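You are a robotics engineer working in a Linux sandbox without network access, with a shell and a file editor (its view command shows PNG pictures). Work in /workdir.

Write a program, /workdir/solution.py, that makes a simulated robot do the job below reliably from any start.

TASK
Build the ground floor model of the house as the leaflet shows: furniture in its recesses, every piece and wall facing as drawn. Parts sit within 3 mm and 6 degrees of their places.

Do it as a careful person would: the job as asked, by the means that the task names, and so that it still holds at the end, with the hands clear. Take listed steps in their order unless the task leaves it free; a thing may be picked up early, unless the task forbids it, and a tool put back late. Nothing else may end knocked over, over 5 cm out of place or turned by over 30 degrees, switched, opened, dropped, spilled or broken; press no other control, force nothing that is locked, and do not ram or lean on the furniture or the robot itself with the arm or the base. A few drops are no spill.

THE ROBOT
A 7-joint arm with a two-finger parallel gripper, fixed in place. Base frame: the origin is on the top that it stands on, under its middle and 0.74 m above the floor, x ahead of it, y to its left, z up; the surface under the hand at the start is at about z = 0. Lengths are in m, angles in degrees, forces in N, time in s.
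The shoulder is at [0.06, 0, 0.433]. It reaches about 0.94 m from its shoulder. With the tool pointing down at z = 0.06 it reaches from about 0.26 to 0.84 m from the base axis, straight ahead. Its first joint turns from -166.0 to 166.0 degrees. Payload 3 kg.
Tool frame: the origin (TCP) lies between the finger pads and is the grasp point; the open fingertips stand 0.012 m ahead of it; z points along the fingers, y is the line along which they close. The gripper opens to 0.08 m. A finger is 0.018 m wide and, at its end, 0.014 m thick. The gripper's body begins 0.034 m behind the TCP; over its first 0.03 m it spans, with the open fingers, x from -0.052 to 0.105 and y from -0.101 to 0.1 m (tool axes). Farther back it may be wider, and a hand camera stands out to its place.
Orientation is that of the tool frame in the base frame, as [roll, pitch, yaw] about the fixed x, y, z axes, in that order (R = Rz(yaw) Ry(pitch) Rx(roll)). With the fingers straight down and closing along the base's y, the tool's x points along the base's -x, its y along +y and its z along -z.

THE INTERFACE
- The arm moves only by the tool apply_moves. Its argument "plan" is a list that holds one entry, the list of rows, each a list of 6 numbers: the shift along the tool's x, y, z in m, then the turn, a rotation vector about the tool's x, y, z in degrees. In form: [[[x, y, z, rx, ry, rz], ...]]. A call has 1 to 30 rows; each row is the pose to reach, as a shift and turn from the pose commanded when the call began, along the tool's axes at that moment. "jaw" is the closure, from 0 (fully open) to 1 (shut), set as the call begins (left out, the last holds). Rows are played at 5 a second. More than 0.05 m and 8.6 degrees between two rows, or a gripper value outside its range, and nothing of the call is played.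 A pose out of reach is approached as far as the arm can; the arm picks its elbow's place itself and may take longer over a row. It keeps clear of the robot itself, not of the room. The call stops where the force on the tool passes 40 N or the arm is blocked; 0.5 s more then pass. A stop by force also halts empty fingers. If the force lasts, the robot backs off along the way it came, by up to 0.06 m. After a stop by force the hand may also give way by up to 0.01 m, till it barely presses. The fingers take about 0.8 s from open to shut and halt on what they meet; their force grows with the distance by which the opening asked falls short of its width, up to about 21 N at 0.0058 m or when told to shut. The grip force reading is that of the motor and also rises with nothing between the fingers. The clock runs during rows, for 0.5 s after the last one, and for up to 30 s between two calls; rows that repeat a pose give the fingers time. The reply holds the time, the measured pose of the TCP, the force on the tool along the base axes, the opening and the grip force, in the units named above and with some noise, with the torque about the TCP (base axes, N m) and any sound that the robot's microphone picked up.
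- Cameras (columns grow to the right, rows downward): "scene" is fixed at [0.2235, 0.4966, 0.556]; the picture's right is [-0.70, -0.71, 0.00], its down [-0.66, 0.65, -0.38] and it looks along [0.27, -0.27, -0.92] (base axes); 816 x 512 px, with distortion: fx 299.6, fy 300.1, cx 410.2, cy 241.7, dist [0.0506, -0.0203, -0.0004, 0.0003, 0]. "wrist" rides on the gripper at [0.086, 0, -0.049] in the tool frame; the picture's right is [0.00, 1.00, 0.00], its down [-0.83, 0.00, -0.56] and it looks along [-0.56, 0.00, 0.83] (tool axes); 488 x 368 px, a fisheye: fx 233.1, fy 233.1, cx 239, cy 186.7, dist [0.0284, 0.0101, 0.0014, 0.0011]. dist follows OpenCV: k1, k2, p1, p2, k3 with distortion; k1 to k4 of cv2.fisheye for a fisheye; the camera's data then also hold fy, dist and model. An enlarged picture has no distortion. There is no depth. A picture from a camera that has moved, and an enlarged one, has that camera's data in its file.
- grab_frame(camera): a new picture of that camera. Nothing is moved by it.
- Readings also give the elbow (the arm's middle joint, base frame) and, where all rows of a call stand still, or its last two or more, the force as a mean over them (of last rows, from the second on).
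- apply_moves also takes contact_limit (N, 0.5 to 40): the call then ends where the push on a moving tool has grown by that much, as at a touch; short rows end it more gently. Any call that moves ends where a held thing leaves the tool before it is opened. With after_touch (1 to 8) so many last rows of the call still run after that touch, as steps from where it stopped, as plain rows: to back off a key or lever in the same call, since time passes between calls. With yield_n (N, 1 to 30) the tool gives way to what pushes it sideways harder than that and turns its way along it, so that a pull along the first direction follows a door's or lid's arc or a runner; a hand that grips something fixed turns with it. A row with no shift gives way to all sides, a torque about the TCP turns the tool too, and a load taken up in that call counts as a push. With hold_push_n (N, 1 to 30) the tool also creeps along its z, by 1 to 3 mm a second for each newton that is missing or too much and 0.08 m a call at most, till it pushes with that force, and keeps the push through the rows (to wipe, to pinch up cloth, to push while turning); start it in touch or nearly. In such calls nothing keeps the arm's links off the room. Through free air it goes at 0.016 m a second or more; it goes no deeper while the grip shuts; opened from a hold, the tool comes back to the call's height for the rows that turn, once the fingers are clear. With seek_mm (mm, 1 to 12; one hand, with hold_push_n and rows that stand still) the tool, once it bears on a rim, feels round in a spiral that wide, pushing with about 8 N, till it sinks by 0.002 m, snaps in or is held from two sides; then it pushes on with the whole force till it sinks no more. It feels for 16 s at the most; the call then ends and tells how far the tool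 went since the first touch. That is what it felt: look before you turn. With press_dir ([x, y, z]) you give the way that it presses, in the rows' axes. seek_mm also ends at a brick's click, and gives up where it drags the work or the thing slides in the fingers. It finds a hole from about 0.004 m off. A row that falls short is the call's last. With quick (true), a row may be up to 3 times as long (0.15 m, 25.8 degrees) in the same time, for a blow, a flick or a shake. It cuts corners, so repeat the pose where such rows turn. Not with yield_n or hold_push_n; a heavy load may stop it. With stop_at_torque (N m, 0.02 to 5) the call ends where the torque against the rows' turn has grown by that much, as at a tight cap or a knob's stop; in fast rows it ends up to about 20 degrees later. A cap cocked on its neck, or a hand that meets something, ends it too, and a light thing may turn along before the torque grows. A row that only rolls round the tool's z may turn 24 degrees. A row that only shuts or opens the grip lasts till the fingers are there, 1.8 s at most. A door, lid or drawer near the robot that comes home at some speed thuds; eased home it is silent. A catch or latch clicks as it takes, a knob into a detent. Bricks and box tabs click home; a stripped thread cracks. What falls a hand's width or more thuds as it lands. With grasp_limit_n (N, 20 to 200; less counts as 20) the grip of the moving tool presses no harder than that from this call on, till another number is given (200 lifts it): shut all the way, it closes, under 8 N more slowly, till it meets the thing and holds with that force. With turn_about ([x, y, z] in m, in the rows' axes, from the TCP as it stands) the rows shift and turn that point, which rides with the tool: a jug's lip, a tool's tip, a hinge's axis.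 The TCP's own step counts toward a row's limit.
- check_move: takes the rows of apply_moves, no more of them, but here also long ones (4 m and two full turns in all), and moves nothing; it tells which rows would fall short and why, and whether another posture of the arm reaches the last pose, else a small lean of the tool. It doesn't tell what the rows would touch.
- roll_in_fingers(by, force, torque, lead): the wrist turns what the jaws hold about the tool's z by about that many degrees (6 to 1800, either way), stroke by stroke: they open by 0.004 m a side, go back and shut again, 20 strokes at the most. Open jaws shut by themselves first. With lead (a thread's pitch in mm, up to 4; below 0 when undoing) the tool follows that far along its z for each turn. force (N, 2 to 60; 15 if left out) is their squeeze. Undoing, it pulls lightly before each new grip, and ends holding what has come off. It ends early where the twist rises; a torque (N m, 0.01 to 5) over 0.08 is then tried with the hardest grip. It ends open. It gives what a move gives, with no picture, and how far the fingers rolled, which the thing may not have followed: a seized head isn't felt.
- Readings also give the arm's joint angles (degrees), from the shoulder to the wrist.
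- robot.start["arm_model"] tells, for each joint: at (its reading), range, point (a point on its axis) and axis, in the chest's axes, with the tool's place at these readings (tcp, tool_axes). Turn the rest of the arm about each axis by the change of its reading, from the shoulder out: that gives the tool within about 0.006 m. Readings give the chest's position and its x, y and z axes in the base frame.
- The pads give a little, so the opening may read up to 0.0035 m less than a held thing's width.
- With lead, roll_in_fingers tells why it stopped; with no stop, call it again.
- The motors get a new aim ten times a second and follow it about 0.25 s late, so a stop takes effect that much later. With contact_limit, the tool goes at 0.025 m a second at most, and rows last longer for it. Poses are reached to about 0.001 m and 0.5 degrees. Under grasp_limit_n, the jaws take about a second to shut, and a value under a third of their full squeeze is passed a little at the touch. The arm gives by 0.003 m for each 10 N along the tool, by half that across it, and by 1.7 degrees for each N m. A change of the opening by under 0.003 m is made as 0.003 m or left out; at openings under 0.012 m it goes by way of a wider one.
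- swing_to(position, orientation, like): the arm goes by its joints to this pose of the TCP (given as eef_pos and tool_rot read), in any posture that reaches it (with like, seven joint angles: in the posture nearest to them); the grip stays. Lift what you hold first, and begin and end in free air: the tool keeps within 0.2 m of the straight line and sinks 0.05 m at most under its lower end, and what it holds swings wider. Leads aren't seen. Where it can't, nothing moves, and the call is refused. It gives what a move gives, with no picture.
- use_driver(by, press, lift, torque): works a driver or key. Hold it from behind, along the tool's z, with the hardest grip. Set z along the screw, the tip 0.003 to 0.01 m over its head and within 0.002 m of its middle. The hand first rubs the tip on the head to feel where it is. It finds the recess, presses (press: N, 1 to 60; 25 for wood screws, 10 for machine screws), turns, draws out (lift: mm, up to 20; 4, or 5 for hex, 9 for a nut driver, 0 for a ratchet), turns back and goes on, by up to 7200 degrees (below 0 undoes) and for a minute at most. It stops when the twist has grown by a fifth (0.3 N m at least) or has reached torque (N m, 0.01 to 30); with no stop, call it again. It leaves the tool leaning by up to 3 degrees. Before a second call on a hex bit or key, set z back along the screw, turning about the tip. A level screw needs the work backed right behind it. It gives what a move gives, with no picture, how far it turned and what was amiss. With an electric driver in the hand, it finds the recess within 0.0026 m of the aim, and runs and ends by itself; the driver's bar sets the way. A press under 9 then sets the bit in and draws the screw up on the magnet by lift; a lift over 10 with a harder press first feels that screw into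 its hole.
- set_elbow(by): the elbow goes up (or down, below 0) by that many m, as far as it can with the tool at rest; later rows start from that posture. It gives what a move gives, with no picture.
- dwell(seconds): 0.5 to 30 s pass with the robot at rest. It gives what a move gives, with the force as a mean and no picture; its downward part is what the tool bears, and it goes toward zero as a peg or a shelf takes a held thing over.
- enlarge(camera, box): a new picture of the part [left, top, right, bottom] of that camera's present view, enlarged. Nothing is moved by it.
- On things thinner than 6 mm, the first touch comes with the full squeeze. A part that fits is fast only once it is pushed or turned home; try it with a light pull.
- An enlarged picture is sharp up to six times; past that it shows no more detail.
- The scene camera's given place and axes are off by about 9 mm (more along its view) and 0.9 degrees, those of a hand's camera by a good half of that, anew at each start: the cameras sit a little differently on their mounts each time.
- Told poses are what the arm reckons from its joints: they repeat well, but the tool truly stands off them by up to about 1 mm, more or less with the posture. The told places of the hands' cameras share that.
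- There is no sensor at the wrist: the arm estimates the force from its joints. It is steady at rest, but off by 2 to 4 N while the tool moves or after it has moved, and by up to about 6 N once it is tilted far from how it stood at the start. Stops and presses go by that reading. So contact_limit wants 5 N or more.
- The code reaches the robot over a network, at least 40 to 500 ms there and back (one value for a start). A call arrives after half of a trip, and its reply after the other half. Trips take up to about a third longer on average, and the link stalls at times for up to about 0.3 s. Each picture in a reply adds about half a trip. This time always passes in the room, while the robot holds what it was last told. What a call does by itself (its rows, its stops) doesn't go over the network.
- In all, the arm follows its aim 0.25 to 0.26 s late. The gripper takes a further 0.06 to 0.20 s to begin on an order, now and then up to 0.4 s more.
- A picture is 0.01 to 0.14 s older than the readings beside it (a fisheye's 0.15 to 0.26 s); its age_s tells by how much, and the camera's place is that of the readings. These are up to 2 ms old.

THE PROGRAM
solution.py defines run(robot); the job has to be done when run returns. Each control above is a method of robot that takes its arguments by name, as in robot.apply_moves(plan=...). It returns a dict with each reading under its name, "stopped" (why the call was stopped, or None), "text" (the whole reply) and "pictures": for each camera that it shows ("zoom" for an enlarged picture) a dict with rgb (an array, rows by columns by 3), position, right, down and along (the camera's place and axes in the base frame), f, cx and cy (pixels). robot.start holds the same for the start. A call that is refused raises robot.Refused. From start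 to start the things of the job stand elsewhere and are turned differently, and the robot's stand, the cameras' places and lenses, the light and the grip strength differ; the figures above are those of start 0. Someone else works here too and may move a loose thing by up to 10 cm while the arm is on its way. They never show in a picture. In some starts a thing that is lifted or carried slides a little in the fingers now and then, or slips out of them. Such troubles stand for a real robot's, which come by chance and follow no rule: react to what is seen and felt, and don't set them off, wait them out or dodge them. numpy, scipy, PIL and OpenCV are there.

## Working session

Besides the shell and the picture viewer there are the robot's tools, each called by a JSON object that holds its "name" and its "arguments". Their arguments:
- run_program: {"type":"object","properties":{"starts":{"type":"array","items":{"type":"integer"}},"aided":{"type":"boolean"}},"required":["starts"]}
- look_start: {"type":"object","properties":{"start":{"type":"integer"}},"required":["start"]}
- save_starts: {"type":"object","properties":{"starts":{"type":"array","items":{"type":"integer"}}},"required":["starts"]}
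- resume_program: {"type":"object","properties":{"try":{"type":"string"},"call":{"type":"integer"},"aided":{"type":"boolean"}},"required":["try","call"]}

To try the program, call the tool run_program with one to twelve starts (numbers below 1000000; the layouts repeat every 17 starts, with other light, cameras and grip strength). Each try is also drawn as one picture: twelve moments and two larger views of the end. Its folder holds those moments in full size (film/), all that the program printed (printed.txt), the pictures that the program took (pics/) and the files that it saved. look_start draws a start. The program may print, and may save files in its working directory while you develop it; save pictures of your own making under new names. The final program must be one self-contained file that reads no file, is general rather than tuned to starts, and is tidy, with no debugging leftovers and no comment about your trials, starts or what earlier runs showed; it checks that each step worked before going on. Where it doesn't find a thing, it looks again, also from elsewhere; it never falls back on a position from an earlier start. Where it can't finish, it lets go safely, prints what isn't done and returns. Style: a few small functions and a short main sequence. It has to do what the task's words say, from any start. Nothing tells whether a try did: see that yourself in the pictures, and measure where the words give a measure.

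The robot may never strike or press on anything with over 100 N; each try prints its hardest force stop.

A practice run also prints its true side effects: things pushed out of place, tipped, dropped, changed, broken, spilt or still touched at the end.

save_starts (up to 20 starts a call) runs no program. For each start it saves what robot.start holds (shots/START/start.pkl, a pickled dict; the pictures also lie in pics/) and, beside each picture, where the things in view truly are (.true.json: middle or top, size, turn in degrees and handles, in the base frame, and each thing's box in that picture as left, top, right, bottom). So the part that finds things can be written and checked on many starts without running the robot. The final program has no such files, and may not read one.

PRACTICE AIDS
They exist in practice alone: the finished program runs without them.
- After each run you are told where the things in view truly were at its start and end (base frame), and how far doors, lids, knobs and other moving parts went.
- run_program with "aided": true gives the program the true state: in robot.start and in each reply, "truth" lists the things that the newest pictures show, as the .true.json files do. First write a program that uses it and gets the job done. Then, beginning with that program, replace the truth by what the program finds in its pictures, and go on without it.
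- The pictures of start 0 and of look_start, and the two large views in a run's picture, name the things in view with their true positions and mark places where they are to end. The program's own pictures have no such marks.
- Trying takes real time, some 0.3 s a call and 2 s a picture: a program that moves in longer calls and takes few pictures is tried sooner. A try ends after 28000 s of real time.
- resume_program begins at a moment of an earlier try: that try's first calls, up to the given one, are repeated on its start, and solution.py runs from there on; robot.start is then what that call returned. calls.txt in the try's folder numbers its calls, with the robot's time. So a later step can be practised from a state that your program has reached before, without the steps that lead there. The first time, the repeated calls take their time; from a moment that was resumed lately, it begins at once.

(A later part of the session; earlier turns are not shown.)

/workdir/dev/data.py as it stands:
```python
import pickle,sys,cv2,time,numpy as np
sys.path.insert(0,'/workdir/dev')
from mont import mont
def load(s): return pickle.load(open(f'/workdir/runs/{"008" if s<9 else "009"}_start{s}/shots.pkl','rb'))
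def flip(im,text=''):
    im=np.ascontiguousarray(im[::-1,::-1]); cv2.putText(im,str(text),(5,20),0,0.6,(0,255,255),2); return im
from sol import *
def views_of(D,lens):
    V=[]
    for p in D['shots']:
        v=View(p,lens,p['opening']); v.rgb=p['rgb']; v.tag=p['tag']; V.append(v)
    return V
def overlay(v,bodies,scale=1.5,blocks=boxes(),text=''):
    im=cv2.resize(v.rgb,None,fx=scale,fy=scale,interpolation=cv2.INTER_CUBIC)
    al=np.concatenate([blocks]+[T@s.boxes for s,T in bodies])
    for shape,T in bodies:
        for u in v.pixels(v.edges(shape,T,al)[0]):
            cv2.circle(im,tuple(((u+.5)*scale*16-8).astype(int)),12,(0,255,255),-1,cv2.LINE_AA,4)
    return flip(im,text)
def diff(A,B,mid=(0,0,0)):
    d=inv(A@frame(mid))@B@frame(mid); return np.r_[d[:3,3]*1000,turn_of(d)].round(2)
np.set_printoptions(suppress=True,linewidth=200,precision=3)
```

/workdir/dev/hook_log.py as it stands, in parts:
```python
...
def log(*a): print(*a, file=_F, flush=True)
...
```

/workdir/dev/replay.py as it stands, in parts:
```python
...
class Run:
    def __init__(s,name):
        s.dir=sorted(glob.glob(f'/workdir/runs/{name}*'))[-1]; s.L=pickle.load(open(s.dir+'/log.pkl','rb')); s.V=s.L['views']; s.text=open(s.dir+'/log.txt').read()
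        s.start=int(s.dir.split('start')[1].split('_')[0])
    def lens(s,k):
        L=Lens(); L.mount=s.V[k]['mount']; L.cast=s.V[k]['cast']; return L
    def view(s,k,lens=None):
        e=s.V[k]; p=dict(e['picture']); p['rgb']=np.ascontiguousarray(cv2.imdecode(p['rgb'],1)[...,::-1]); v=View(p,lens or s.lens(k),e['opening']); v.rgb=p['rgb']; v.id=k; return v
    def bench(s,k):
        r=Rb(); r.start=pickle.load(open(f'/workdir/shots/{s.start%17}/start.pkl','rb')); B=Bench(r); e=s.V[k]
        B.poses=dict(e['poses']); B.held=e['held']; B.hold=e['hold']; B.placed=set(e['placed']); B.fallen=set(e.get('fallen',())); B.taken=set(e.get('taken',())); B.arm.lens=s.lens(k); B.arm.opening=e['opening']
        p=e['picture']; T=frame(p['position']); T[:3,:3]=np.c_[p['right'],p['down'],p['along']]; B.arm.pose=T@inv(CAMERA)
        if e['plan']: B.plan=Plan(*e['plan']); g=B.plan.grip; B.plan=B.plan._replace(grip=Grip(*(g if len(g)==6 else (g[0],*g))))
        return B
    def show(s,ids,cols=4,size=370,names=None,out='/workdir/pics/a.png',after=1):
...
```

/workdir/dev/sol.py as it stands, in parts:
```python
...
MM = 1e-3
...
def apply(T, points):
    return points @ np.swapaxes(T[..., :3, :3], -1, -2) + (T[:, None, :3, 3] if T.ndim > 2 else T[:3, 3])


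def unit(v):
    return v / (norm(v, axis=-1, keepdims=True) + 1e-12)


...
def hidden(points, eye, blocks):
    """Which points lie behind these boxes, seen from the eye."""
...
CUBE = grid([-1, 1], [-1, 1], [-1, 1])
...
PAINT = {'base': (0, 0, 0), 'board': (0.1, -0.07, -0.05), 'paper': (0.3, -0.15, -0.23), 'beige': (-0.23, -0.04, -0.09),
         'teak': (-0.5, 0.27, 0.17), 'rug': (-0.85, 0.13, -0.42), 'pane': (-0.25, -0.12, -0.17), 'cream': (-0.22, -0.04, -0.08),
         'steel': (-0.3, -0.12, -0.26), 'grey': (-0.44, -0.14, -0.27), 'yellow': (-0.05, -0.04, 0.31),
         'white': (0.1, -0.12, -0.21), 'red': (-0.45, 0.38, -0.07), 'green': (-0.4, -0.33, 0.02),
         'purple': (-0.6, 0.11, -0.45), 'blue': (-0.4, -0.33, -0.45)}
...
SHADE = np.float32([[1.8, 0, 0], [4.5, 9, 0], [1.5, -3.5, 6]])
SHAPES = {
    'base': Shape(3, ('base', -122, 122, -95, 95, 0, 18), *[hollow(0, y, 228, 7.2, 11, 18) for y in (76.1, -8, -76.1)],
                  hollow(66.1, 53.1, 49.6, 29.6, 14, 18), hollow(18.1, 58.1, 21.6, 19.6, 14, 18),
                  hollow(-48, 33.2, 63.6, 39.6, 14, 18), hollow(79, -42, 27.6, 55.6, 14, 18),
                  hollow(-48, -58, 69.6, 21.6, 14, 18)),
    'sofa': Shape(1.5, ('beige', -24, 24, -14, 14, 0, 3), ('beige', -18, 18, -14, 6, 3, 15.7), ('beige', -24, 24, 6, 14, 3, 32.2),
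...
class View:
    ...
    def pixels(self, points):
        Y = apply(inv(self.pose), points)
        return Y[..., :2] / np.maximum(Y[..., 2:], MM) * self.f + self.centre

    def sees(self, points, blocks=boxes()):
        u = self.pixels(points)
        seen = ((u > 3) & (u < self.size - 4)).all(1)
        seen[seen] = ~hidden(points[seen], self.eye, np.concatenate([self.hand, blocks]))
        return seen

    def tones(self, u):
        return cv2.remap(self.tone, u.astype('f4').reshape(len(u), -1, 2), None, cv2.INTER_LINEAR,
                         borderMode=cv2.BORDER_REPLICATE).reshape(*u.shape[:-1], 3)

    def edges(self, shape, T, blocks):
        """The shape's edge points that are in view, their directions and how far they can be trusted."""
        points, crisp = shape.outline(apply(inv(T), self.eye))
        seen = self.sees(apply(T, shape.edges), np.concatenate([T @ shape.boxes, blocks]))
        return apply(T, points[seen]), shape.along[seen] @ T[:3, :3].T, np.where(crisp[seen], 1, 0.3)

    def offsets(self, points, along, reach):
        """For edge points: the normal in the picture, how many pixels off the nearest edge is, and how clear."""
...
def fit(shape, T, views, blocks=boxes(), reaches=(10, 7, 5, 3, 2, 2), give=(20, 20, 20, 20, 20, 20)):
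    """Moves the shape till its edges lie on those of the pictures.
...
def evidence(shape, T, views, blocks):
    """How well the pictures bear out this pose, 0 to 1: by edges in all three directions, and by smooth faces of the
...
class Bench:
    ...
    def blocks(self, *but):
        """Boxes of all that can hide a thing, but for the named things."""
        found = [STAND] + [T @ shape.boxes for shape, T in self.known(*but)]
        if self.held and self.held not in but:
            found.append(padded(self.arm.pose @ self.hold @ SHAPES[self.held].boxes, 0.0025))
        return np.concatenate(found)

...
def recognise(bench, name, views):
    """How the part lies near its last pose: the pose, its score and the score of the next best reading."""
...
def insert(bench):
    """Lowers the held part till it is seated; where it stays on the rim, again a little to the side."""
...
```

View /workdir/pics/a.png

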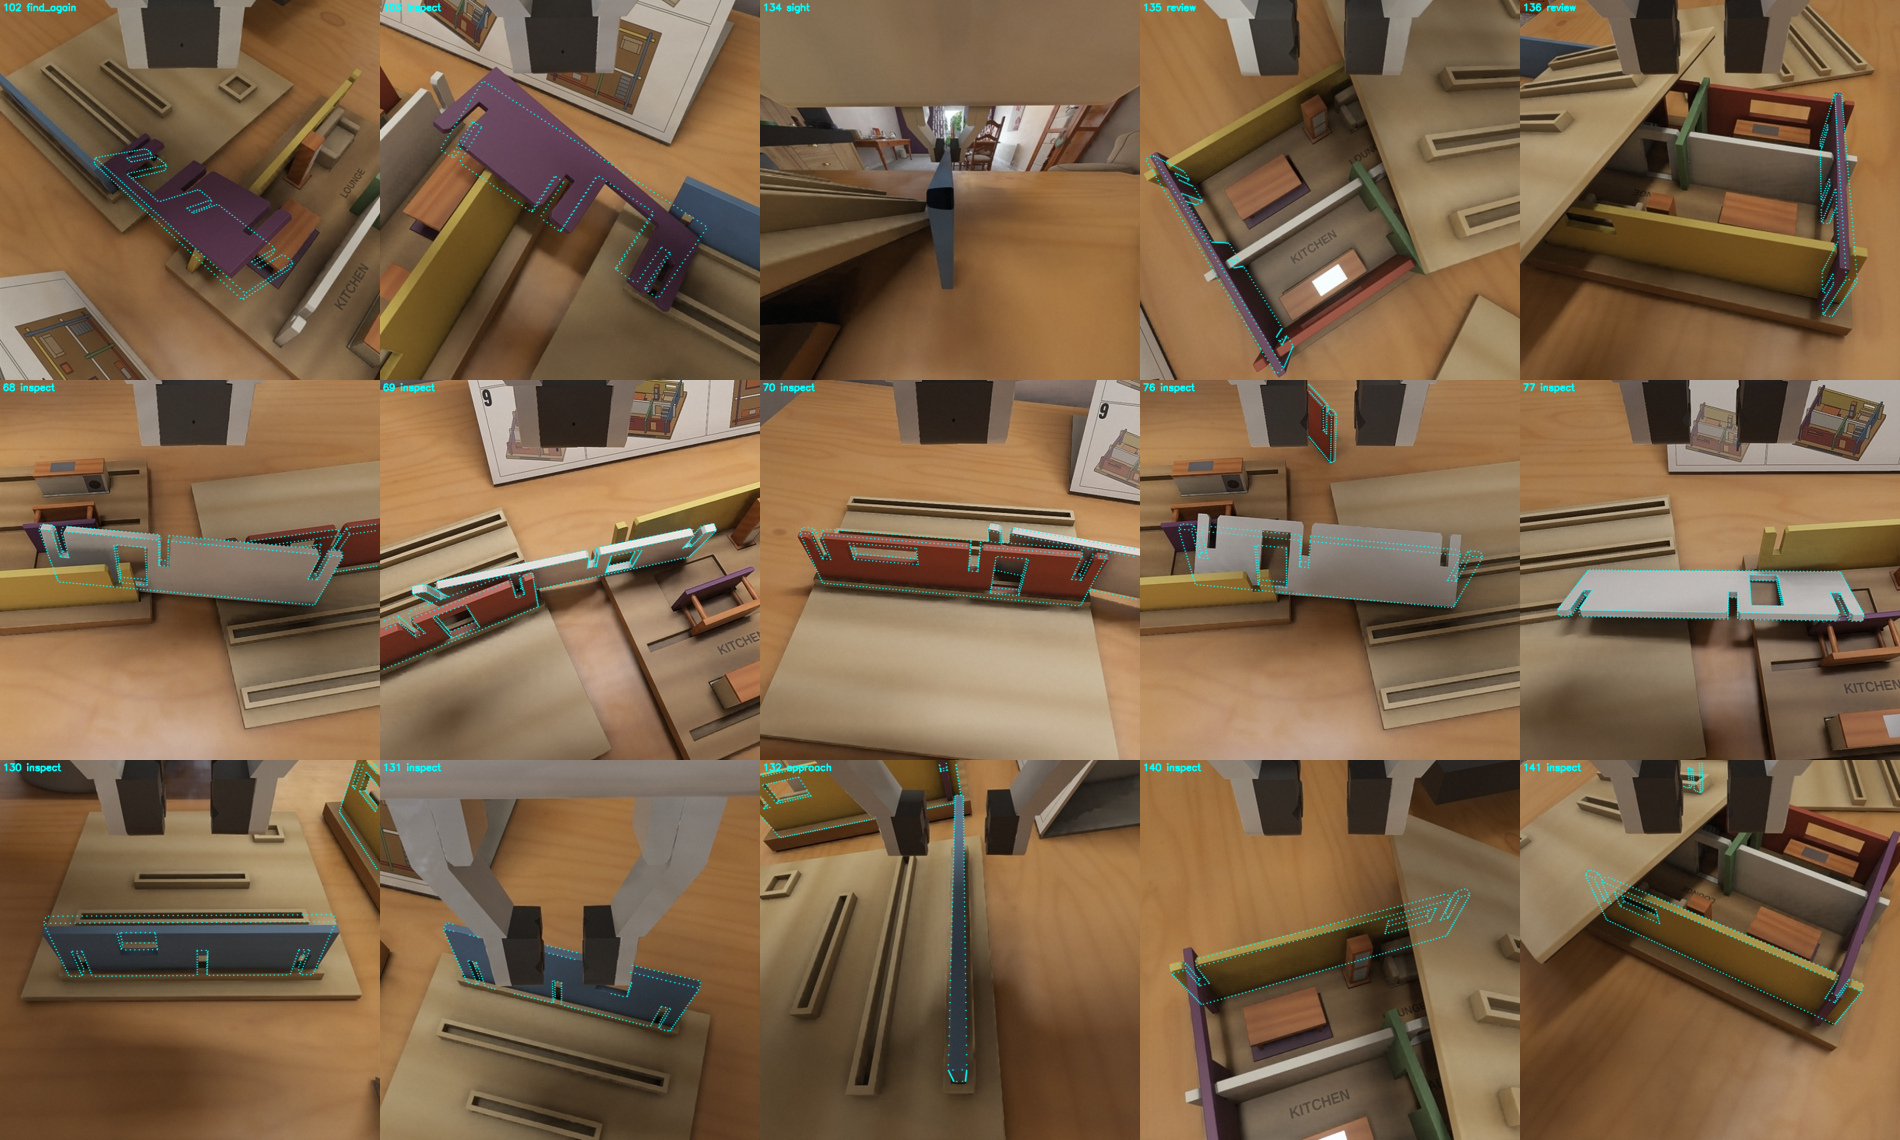

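```bash
cd /workdir && sed -i "s|s.dir=sorted(glob.glob(f'/workdir/runs/{name}\*'))\[-1\]|s.dir=sorted(glob.glob(f'/workdir/runs/{name}*'))[0]|" dev/replay.py && python3 - <<'E'
import sys; sys.path.insert(0,'/workdir/dev')
from replay import *
A=Run('024_start1'); A.show([100,101,102,103,120,121,134,135,136,137],5,380,['patio door wall'],after=1)
B=A.bench(137); sh=SHAPES['patio door wall']; T=A.V[136]['poses']['patio door wall']; bl=B.blocks('patio door wall')
for k in (134,135,136):
    v=A.view(k); f=apply(T,sh.faces); n=sh.normals@T[:3,:3].T
    seen=((n*unit(v.eye-f)).sum(1)>.2); seen[seen]=v.sees(f[seen],np.r_[bl,T@sh.boxes])
    t=v.tones(v.pixels(f[seen,None]))[:,0]-v.lens.cast
    print(k,np.percentile(t,[10,50,90],axis=0).T.round(2).tolist(),PAINT['purple'],'ev %.2f'%evidence(sh,T,[v],bl),'q %.2f'%fit(sh,T,[v],bl,(2,2),(.1,)*6)[1])
E
```

```text
134 [[-0.8, -0.63, -0.31], [0.16, 0.28, 0.32], [-0.47, -0.37, -0.19]] (-0.6, 0.11, -0.45) ev 0.20 q 0.82
135 [[-0.76, -0.66, 0.02], [0.13, 0.31, 0.34], [-0.46, -0.34, -0.1]] (-0.6, 0.11, -0.45) ev 0.12 q 0.75
136 [[-0.47, -0.39, 0.1], [0.03, 0.11, 0.23], [-0.55, -0.44, -0.39]] (-0.6, 0.11, -0.45) ev 0.39 q 0.74
```

View /workdir/pics/a.png

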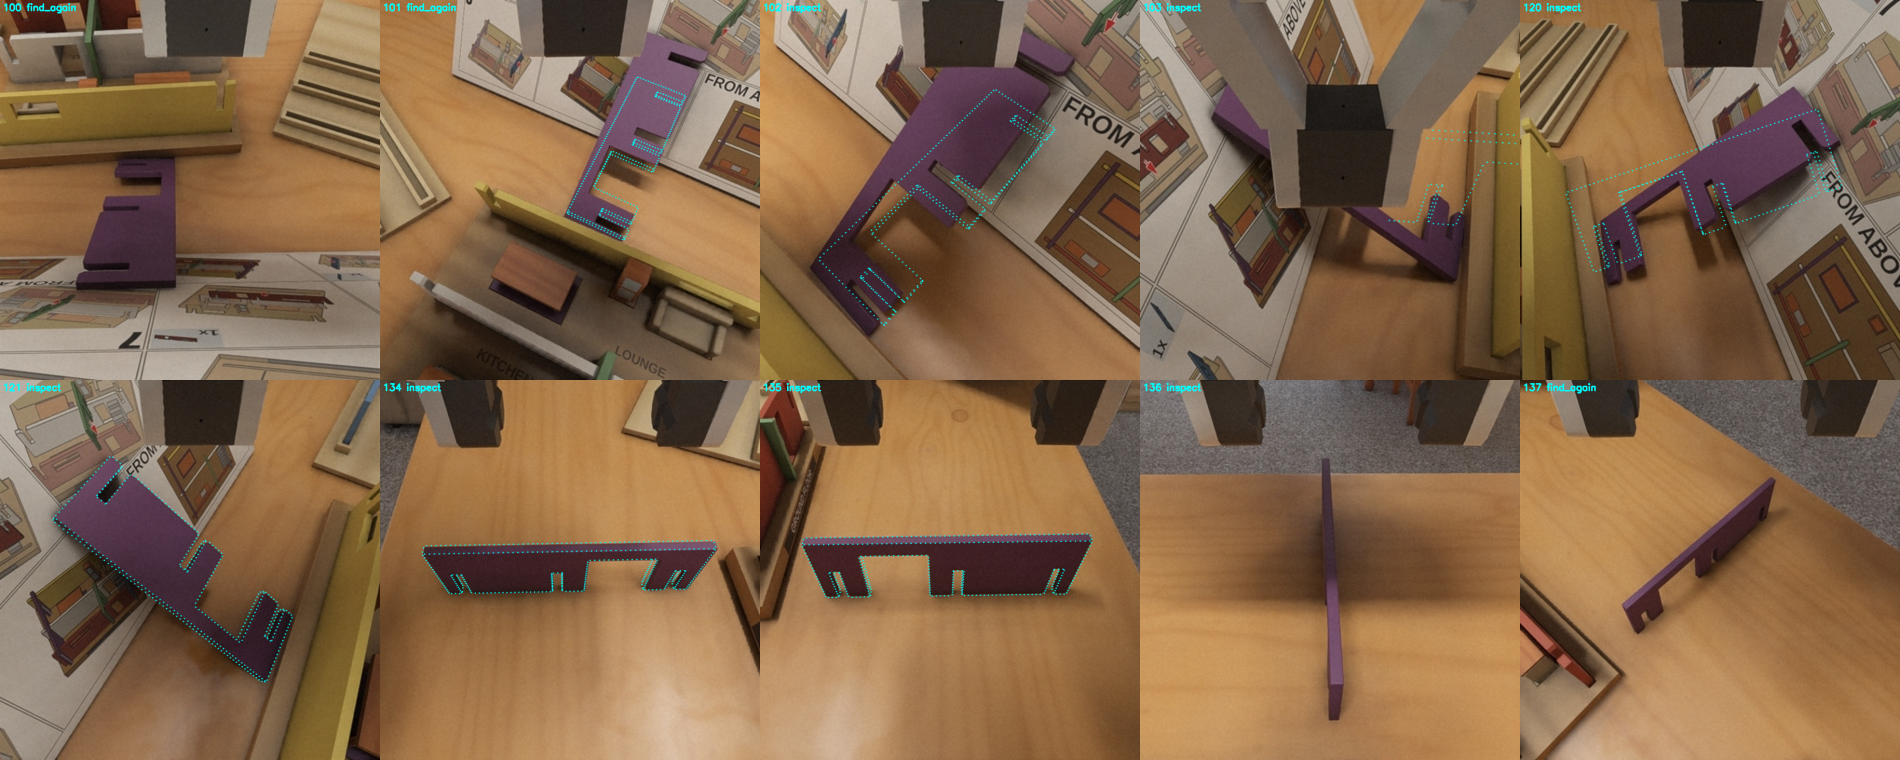

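```bash
cd /workdir && cat > /tmp/r1.py <<'E'
import sys; sys.path.insert(0,'/workdir/dev')
from replay import *
def parts(shape,T,views,blocks):
    faces,normals=apply(T,shape.faces),shape.normals@T[:3,:3].T
    found,due=np.zeros(3),np.full(3,3.); rows=[np.zeros((0,7))]
    for view in views:
        points,along,trust=view.edges(shape,T,blocks)
        due+=0.08*((~hidden(apply(T,shape.edges),view.eye,T@shape.boxes)).sum()-len(points))
        if len(points):
            _,offset,weight=view.offsets(points,along,2); axis=abs(along@T[:3,:3]).argmax(1)
            found+=np.bincount(axis,trust*weight*np.exp(-offset**2/2),3); due+=np.bincount(axis,trust,3)
        seen=(normals*unit(view.eye-faces)).sum(1)>.2
        seen[seen]=view.sees(faces[seen],np.concatenate([blocks,T@shape.boxes]))
        if seen.any():
            tones=view.tones(view.pixels(faces[seen,None])+1.5*CUBE[::2,:2])
            off=tones.mean(1)-view.lens.cast-np.array([*PAINT.values()])[shape.tints[seen]]
            rows.append(np.c_[off,tones[...,0].var(1),normals[seen,2],shape.tints[seen],faces[seen,2]])
    return np.exp(np.average(np.log(found/due+.01),weights=due**.5)),np.float32(np.vstack(rows))
out=[]
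for d in sorted(glob.glob('runs/02[0-4]*'))[int(sys.argv[1])::2]:
    try: R=Run(d[5:])
    except Exception: continue
    for m in re.finditer(r'recognise (.*?) \[([\d, ]+)\] ([\d.]+) ([\d.]+) \[(.*?)\]',R.text):
        n=m[1]; ids=[int(x) for x in m[2].split(',')]; sc=float(m[3]); k=ids[-1]
        if len(ids)>3 or (R.start==28 and k>118): continue
        B=R.bench(k); vs=[R.view(i) for i in ids]; nxt=R.V[min(k+1,len(R.V)-1)]['poses']; mid=np.array(m[5].split(),float)*MM
        if n in nxt and norm(apply(nxt[n],SHAPES[n].middle)-mid)<.0003: T=nxt[n]
        else: T=recognise(B,n,vs)[0]
        e,rows=parts(SHAPES[n],T,vs,B.blocks(n)); out.append((d[5:],n,ids,sc,T,e,rows))
pickle.dump(out,open(f'/tmp/rec{sys.argv[1]}.pkl','wb'))
E
(OMP_NUM_THREADS=1 python3 /tmp/r1.py 0 & OMP_NUM_THREADS=1 python3 /tmp/r1.py 1; wait); cat > /tmp/r2.py <<'E'
import sys; sys.path.insert(0,'/workdir/dev')
from replay import *
D=pickle.load(open('/tmp/rec0.pkl','rb'))+pickle.load(open('/tmp/rec1.pkl','rb'))
print(len(D))
A=np.vstack([r[6][::5] for r in D if r[3]>.2])
for i,p in enumerate(PAINT):
    a=A[A[:,5]==i]
    if len(a)>200: print('%-7s'%p,'top',np.median(a[a[:,4]>.7,:3],0).round(2) if (a[:,4]>.7).any() else '','side',np.median(a[abs(a[:,4])<.3,:3],0).round(2),'sd side',a[abs(a[:,4])<.3,:3].std(0).round(2))
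for r in sorted(D,key=lambda r:r[3]):
    if r[3]<.24: print(r[0],r[1],r[2],'sc %.2f e %.2f'%(r[3],r[5]))
E
python3 /tmp/r2.py
```

```text
503
beige   top [ 0.27 -0.04 -0.03] side [-0.16  0.06  0.06] sd side [0.26 0.05 0.06]
teak    top [ 0.26 -0.05 -0.05] side [-0.1   0.05  0.04] sd side [0.24 0.08 0.12]
rug     top [-0.02  0.   -0.1 ] side [0.09 0.01 0.11] sd side [0.27 0.06 0.11]
pane    top [ 0.5  -0.17 -0.14] side [ 0.14  0.01 -0.  ] sd side [0.27 0.09 0.08]
cream   top [-0.07 -0.06 -0.05] side [0.07 0.01 0.01] sd side [0.21 0.04 0.05]
steel   top [ 0.27 -0.03 -0.02] side [-0.26  0.11  0.13] sd side [0.33 0.06 0.07]
grey    top [ 0.27 -0.04 -0.04] side [-0.04  0.06  0.06] sd side [0.21 0.06 0.07]
yellow  top [ 0.21 -0.05 -0.1 ] side [-0.34  0.07  0.05] sd side [0.23 0.04 0.08]
white   top [ 0.29 -0.06 -0.07] side [-0.2   0.04  0.04] sd side [0.3  0.04 0.05]
red     top [ 0.13 -0.04 -0.04] side [-0.24  0.07  0.04] sd side [0.24 0.09 0.05]
green   top [ 0.13 -0.04 -0.03] side [-0.23  0.02  0.01] sd side [0.22 0.05 0.03]
purple  top [ 0.35  0.01 -0.11] side [-0.16  0.06 -0.01] sd side [0.24 0.07 0.12]
blue    top [ 0.19 -0.01 -0.01] side [-0.12  0.03  0.02] sd side [0.19 0.06 0.06]
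020_start19 cabinet [40, 41] sc 0.03 e 0.10
024_start1 patio door wall [179, 180] sc 0.03 e 0.36
024_start1 patio door wall [142, 143] sc 0.04 e 0.38
024_start1 patio door wall [106, 107] sc 0.05 e 0.24
024_start1 patio door wall [199, 200] sc 0.05 e 0.38
024_start1 patio door wall [213, 214] sc 0.05 e 0.23
024_start15 lounge wall [147, 148] sc 0.06 e 0.19
024_start1 patio door wall [104, 105] sc 0.06 e 0.31
024_start1 patio door wall [144, 145] sc 0.06 e 0.73
024_start1 patio door wall [164, 165] sc 0.06 e 0.30
024_start15 lounge wall [145, 146] sc 0.07 e 0.50
020_start19 cabinet [52, 53] sc 0.10 e 0.36
024_start1 patio door wall [211, 212] sc 0.10 e 0.47
022_start45 sofa [29, 30] sc 0.11 e 0.32
024_start1 patio door wall [102, 103] sc 0.11 e 0.53
024_start15 lounge wall [149, 150] sc 0.12 e 0.36
022_start45 sofa [33, 34] sc 0.12 e 0.30
024_start8 sofa [17, 18, 19] sc 0.14 e 0.20
022_start45 sofa [31, 32] sc 0.14 e 0.37
024_start1 patio door wall [158, 159] sc 0.16 e 0.74
024_start1 patio door wall [193, 194] sc 0.16 e 0.74
024_start8 sofa [17, 18] sc 0.17 e 0.19
024_start1 patio door wall [134, 135] sc 0.17 e 0.76
024_start1 patio door wall [139, 140] sc 0.17 e 0.74
024_start1 patio door wall [161, 162] sc 0.17 e 0.72
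024_start15 lounge wall [140, 141, 142] sc 0.18 e 0.41
024_start3 patio door wall [102, 103] sc 0.18 e 0.64
024_start1 patio door wall [161, 162, 163] sc 0.18 e 0.75
024_start1 patio door wall [173, 174] sc 0.18 e 0.77
024_start1 patio door wall [176, 177] sc 0.18 e 0.73
024_start1 patio door wall [208, 209] sc 0.18 e 0.76
024_start1 patio door wall [134, 135, 136] sc 0.19 e 0.77
024_start1 patio door wall [139, 140, 141] sc 0.19 e 0.76
024_start1 patio door wall [158, 159, 160] sc 0.19 e 0.77
024_start1 patio door wall [173, 174, 175] sc 0.19 e 0.76
024_start1 patio door wall [176, 177, 178] sc 0.19 e 0.76
024_start1 patio door wall [193, 194, 195] sc 0.19 e 0.75
024_start1 patio door wall [196, 197] sc 0.19 e 0.73
024_start2 patio door wall [155, 156] sc 0.19 e 0.78
024_start2 patio door wall [160, 161] sc 0.19 e 0.75
024_start15 lounge wall [140, 141] sc 0.20 e 0.45
024_start1 patio door wall [196, 197, 198] sc 0.20 e 0.75
024_start1 patio door wall [208, 209, 210] sc 0.20 e 0.76
024_start2 patio door wall [155, 156, 157] sc 0.20 e 0.76
024_start3 patio door wall [102, 103, 104] sc 0.21 e 0.69
024_start2 front door wall [90, 91] sc 0.22 e 0.66
024_start2 patio door wall [160, 161, 162] sc 0.22 e 0.74
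```

```bash
cd /workdir && cat > /tmp/r3.py <<'E'
import sys; sys.path.insert(0,'/workdir/dev')
from replay import *
D=pickle.load(open('/tmp/rec0.pkl','rb'))+pickle.load(open('/tmp/rec1.pkl','rb'))
false=np.array([r[3]<.145 or (r[0]=='024_start8' and r[2][0]==17) for r in D]); odd=np.array([r[0]=='024_start15' and r[2][0]==140 for r in D])
def score(r,light,kind,k,S=SHADE,p=.7):
    a=r[6]; off=a[:,:3]-light*(np.array([-.15,.05,.04])+np.outer(a[:,4],[.4,-.09,-.09])); d=((off@S)**2).sum(1)
    like=(np.exp(-k*d) if kind=='g' else 1/(1+k*d))/(1+a[:,3]/.04**2); t=a[:,5].astype(int); w=np.bincount(t)[t]**-.6
    return r[5]*(like@w/(w.sum()+1e-9))**p
for args in ((0,'g',.6),(1,'g',.6),(1,'g',.4),(1,'c',1),(1,'c',.6),(1,'c',2)):
    s=np.array([score(r,*args) for r in D]); tr=s[~false&~odd]
    print(args,'true',np.percentile(tr,[0,1,5,25,50]).round(2),'false top',np.sort(s[false])[::-1][:6].round(2),'worst true',[(D[i][1],D[i][0][4:]) for i in np.flatnonzero(~false&~odd)[np.argsort(tr)[:3]]])
E
python3 /tmp/r3.py
```

```text
(0, 'g', 0.6) true [0.16 0.17 0.22 0.31 0.36] false top [0.21 0.19 0.16 0.16 0.14 0.13] worst true [('patio door wall', 'start1'), ('patio door wall', 'start1'), ('patio door wall', 'start1')]
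(1, 'g', 0.6) true [0.22 0.23 0.25 0.34 0.4 ] false top [0.27 0.2  0.16 0.15 0.15 0.13] worst true [('patio door wall', 'start1'), ('patio door wall', 'start1'), ('patio door wall', 'start1')]
(1, 'g', 0.4) true [0.27 0.28 0.31 0.37 0.42] false top [0.34 0.25 0.19 0.16 0.16 0.16] worst true [('table', 'start28'), ('patio door wall', 'start45'), ('sofa', 'start31')]
(1, 'c', 1) true [0.22 0.24 0.26 0.33 0.38] false top [0.28 0.21 0.16 0.15 0.15 0.14] worst true [('table', 'start28'), ('patio door wall', 'start45'), ('patio door wall', 'start45')]
(1, 'c', 0.6) true [0.26 0.28 0.31 0.36 0.41] false top [0.34 0.25 0.2  0.17 0.16 0.16] worst true [('table', 'start28'), ('sofa', 'start31'), ('patio door wall', 'start45')]
(1, 'c', 2) true [0.17 0.18 0.2  0.28 0.32] false top [0.21 0.15 0.13 0.13 0.12 0.11] worst true [('patio door wall', 'start1'), ('patio door wall', 'start1'), ('table', 'start28')]
```

```bash
cd /workdir && grep -B9 -A14 "!! check" runs/024_start2/log.txt | grep -v "contact_limit': [78]\|steer\|jaw" | cut -c1-150; grep -B8 -A6 "!! take" runs/024_start1/log.txt | cut -c1-170; grep -A5 "sofa \[17, 18\]" runs/024_start8/log.txt
```

```text
    fit sight kitchen v [41] q 0.75 [-1.2  0.1  0.   0.1 -0.  -0. ]
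    fit sight base v [41] q 0.58 [-0.7 -0.3  0.1 -0.   0.  -0.1]
    #197 apply_moves {'contact_limit': 6} F [1.4, -0.3, 0.4] w19.1 [-0.4  0.1  2.2 -0.2  0.2 -0.1] stopped in row 4: touch 
    fit is_seated base v [42] q 0.67 [ 0.9  0.3 -0.   0.   0.   0.2]
    fit best is_seated kitchen v [42] q 0.72 [ 7.4  0.1  2.4  0.6 -3.2 -0.4]
  seated False
  !! check it is not seated
  !! install it is not seated
>> kitchen call 200 real 469
  recognise kitchen [43, 44] 0.42 0.29 [331.9 267.9  33.8] yaw -6.4 tilt 4.0
    fit is_seated base v [43, 44] q 0.66 [ 0.3  0.3 -0.4 -0.  -0.   0.2]
    fit best is_seated kitchen v [43, 44] q 0.64 [ 0.1 -0.2 -0.2 -0.3 -0.3 -0.1]
  seated False
  plan kitchen final c2.8 tilt 4 0 w20.0 o27.0 a359 [ 0.  0. 24.] in [-3.  0. 50.] up [ 0.  0. 50.] 1s
    fit approach kitchen v [45] q 0.79 [ 0.1  0.   0.1  0.1 -0.6  0.1]
    fit approach kitchen v [45, 43, 44] q 0.68 [ 0.  -0.  -0.1  0.1 -0.1  0.1]
    fit sight kitchen v [46] q 0.78 [-0.4  0.2  0.1  0.2 -0.4  0. ]
    fit sight base v [46] q 0.82 [ 0.8  0.1 -0.   0.   0.   0.2]
--
    fit sight base v [87] q 0.71 [-0.  -0.5 -0.  -0.   0.  -0. ]
    #419 apply_moves {'contact_limit': 6} F [-1.7, -1.5, 1.3] w5.5 [-3.  -0.8  6.7 -0.2  1.6 -0.1]  
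    #421 apply_moves {'contact_limit': 6} F [2.5, -0.4, 0.9] w5.5 [ 0.8 -0.9  2.2 -0.2  0.2  0.3] stopped in row 6: touch 
    fit is_seated base v [88, 89] q 0.77 [ 0.3 -0.7  0.1  0.   0.   0.2]
    fit best is_seated front door wall v [88, 89] q 0.79 [-0.3 -0.2  3.1  0.2  1.7  0.2]
  seated False
  !! check it is not seated
  !! install it is not seated
>> front door wall call 426 real 1028
  recognise front door wall [90, 91] 0.22 0.16 [370.3 246.9  46.3] yaw -5.8 tilt 1.8
  recognise front door wall [90, 91, 92] 0.26 0.19 [370.3 247.   46.2] yaw -5.8 tilt 1.8
    fit is_seated base v [90, 91, 92] q 0.69 [-0.1 -0.9 -0.2  0.   0.   0.2]
    fit best is_seated front door wall v [90, 91, 92] q 0.74 [ 0.  0.  0.  0. -0. -0.]
  seated False
  plan front door wall final c5.7 tilt 2 0 w6.0 o13.0 a263 [-24.   0.  56.] in [ 2. -0. 50.] up [ 0.  0. 50.] 1s
    fit approach front door wall v [93] q 0.86 [-0.2 -0.2 -0.  -0.   0.3  0. ]
    fit approach front door wall v [93, 90, 91, 92] q 0.77 [ 0.1 -0.2 -0.  -0.1 -0.   0. ]
    fit sight front door wall v [94] q 0.84 [0.6 0.  0.7 0.1 0.2 0.1]
== table None cpu 8
>> cabinet call 141 real 414
  plan cabinet final c6.2 tilt 7 8 w12.8 o19.8 a320 [ 0.  0. 31.] in [ 26. -12.  41.] up [25.  3. 43.] 4s
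    #142 apply_moves {'jaw': 0.7525} F [-1.4, 0.3, 0.0] w19.8   
    fit approach cabinet v [35] q 0.79 [-0.2 -0.2  0.4  0.1  0.1  0.2]
    fit approach cabinet v [35, 20, 21] q 0.69 [ 0.  -0.1  0.5  0.2 -0.  -0. ]
    #147 apply_moves {'contact_limit': 8} F [-2.0, 1.2, -0.2] w19.8  stopped in row 3: touch 
    #148 apply_moves {'jaw': 0.7525} F [-2.0, 0.9, -0.1] w19.8   
  !! take it could not be picked up
  !! install it could not be picked up
>> cabinet call 149 real 433
  recognise cabinet [36, 37] 0.37 0.19 [269.3 -90.9  37.8] yaw -29.0 tilt 0.4
  plan cabinet final c8.6 tilt 23 23 w12.8 o19.8 a260 [ 2.  0. 53.] in [ 17. -10.  46.] up [ 0.  0. 50.] 2s
    #157 apply_moves {'jaw': 0.6275} F [0.8, 0.5, -0.5] w29.7   
    fit approach cabinet v [38] q 0.77 [ 0.3 -0.5 -0.3 -0.4 -0.5  0.3]
  recognise sofa [17, 18] 0.17 0.16 [ 94.5 193.2  35.1] yaw 91.2 tilt 103.6
  recognise sofa [17, 18, 19] 0.14 0.14 [ 73.1 205.6  36.3] yaw 145.8 tilt 121.8
  recognise sofa [20, 21] 0.35 0.25 [765.3 155.2  25. ] yaw 53.7 tilt 0.4
  recognise sofa [20, 21, 22] 0.39 0.26 [765.3 155.2  25. ] yaw 53.8 tilt 0.4
  recognise kitchen [23, 24] 0.41 0.32 [197.6 199.5  25.1] yaw -103.4 tilt 0.5
  recognise cabinet [25, 26] 0.50 0.26 [659.9 199.   37.4] yaw 84.8 tilt 0.2
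```

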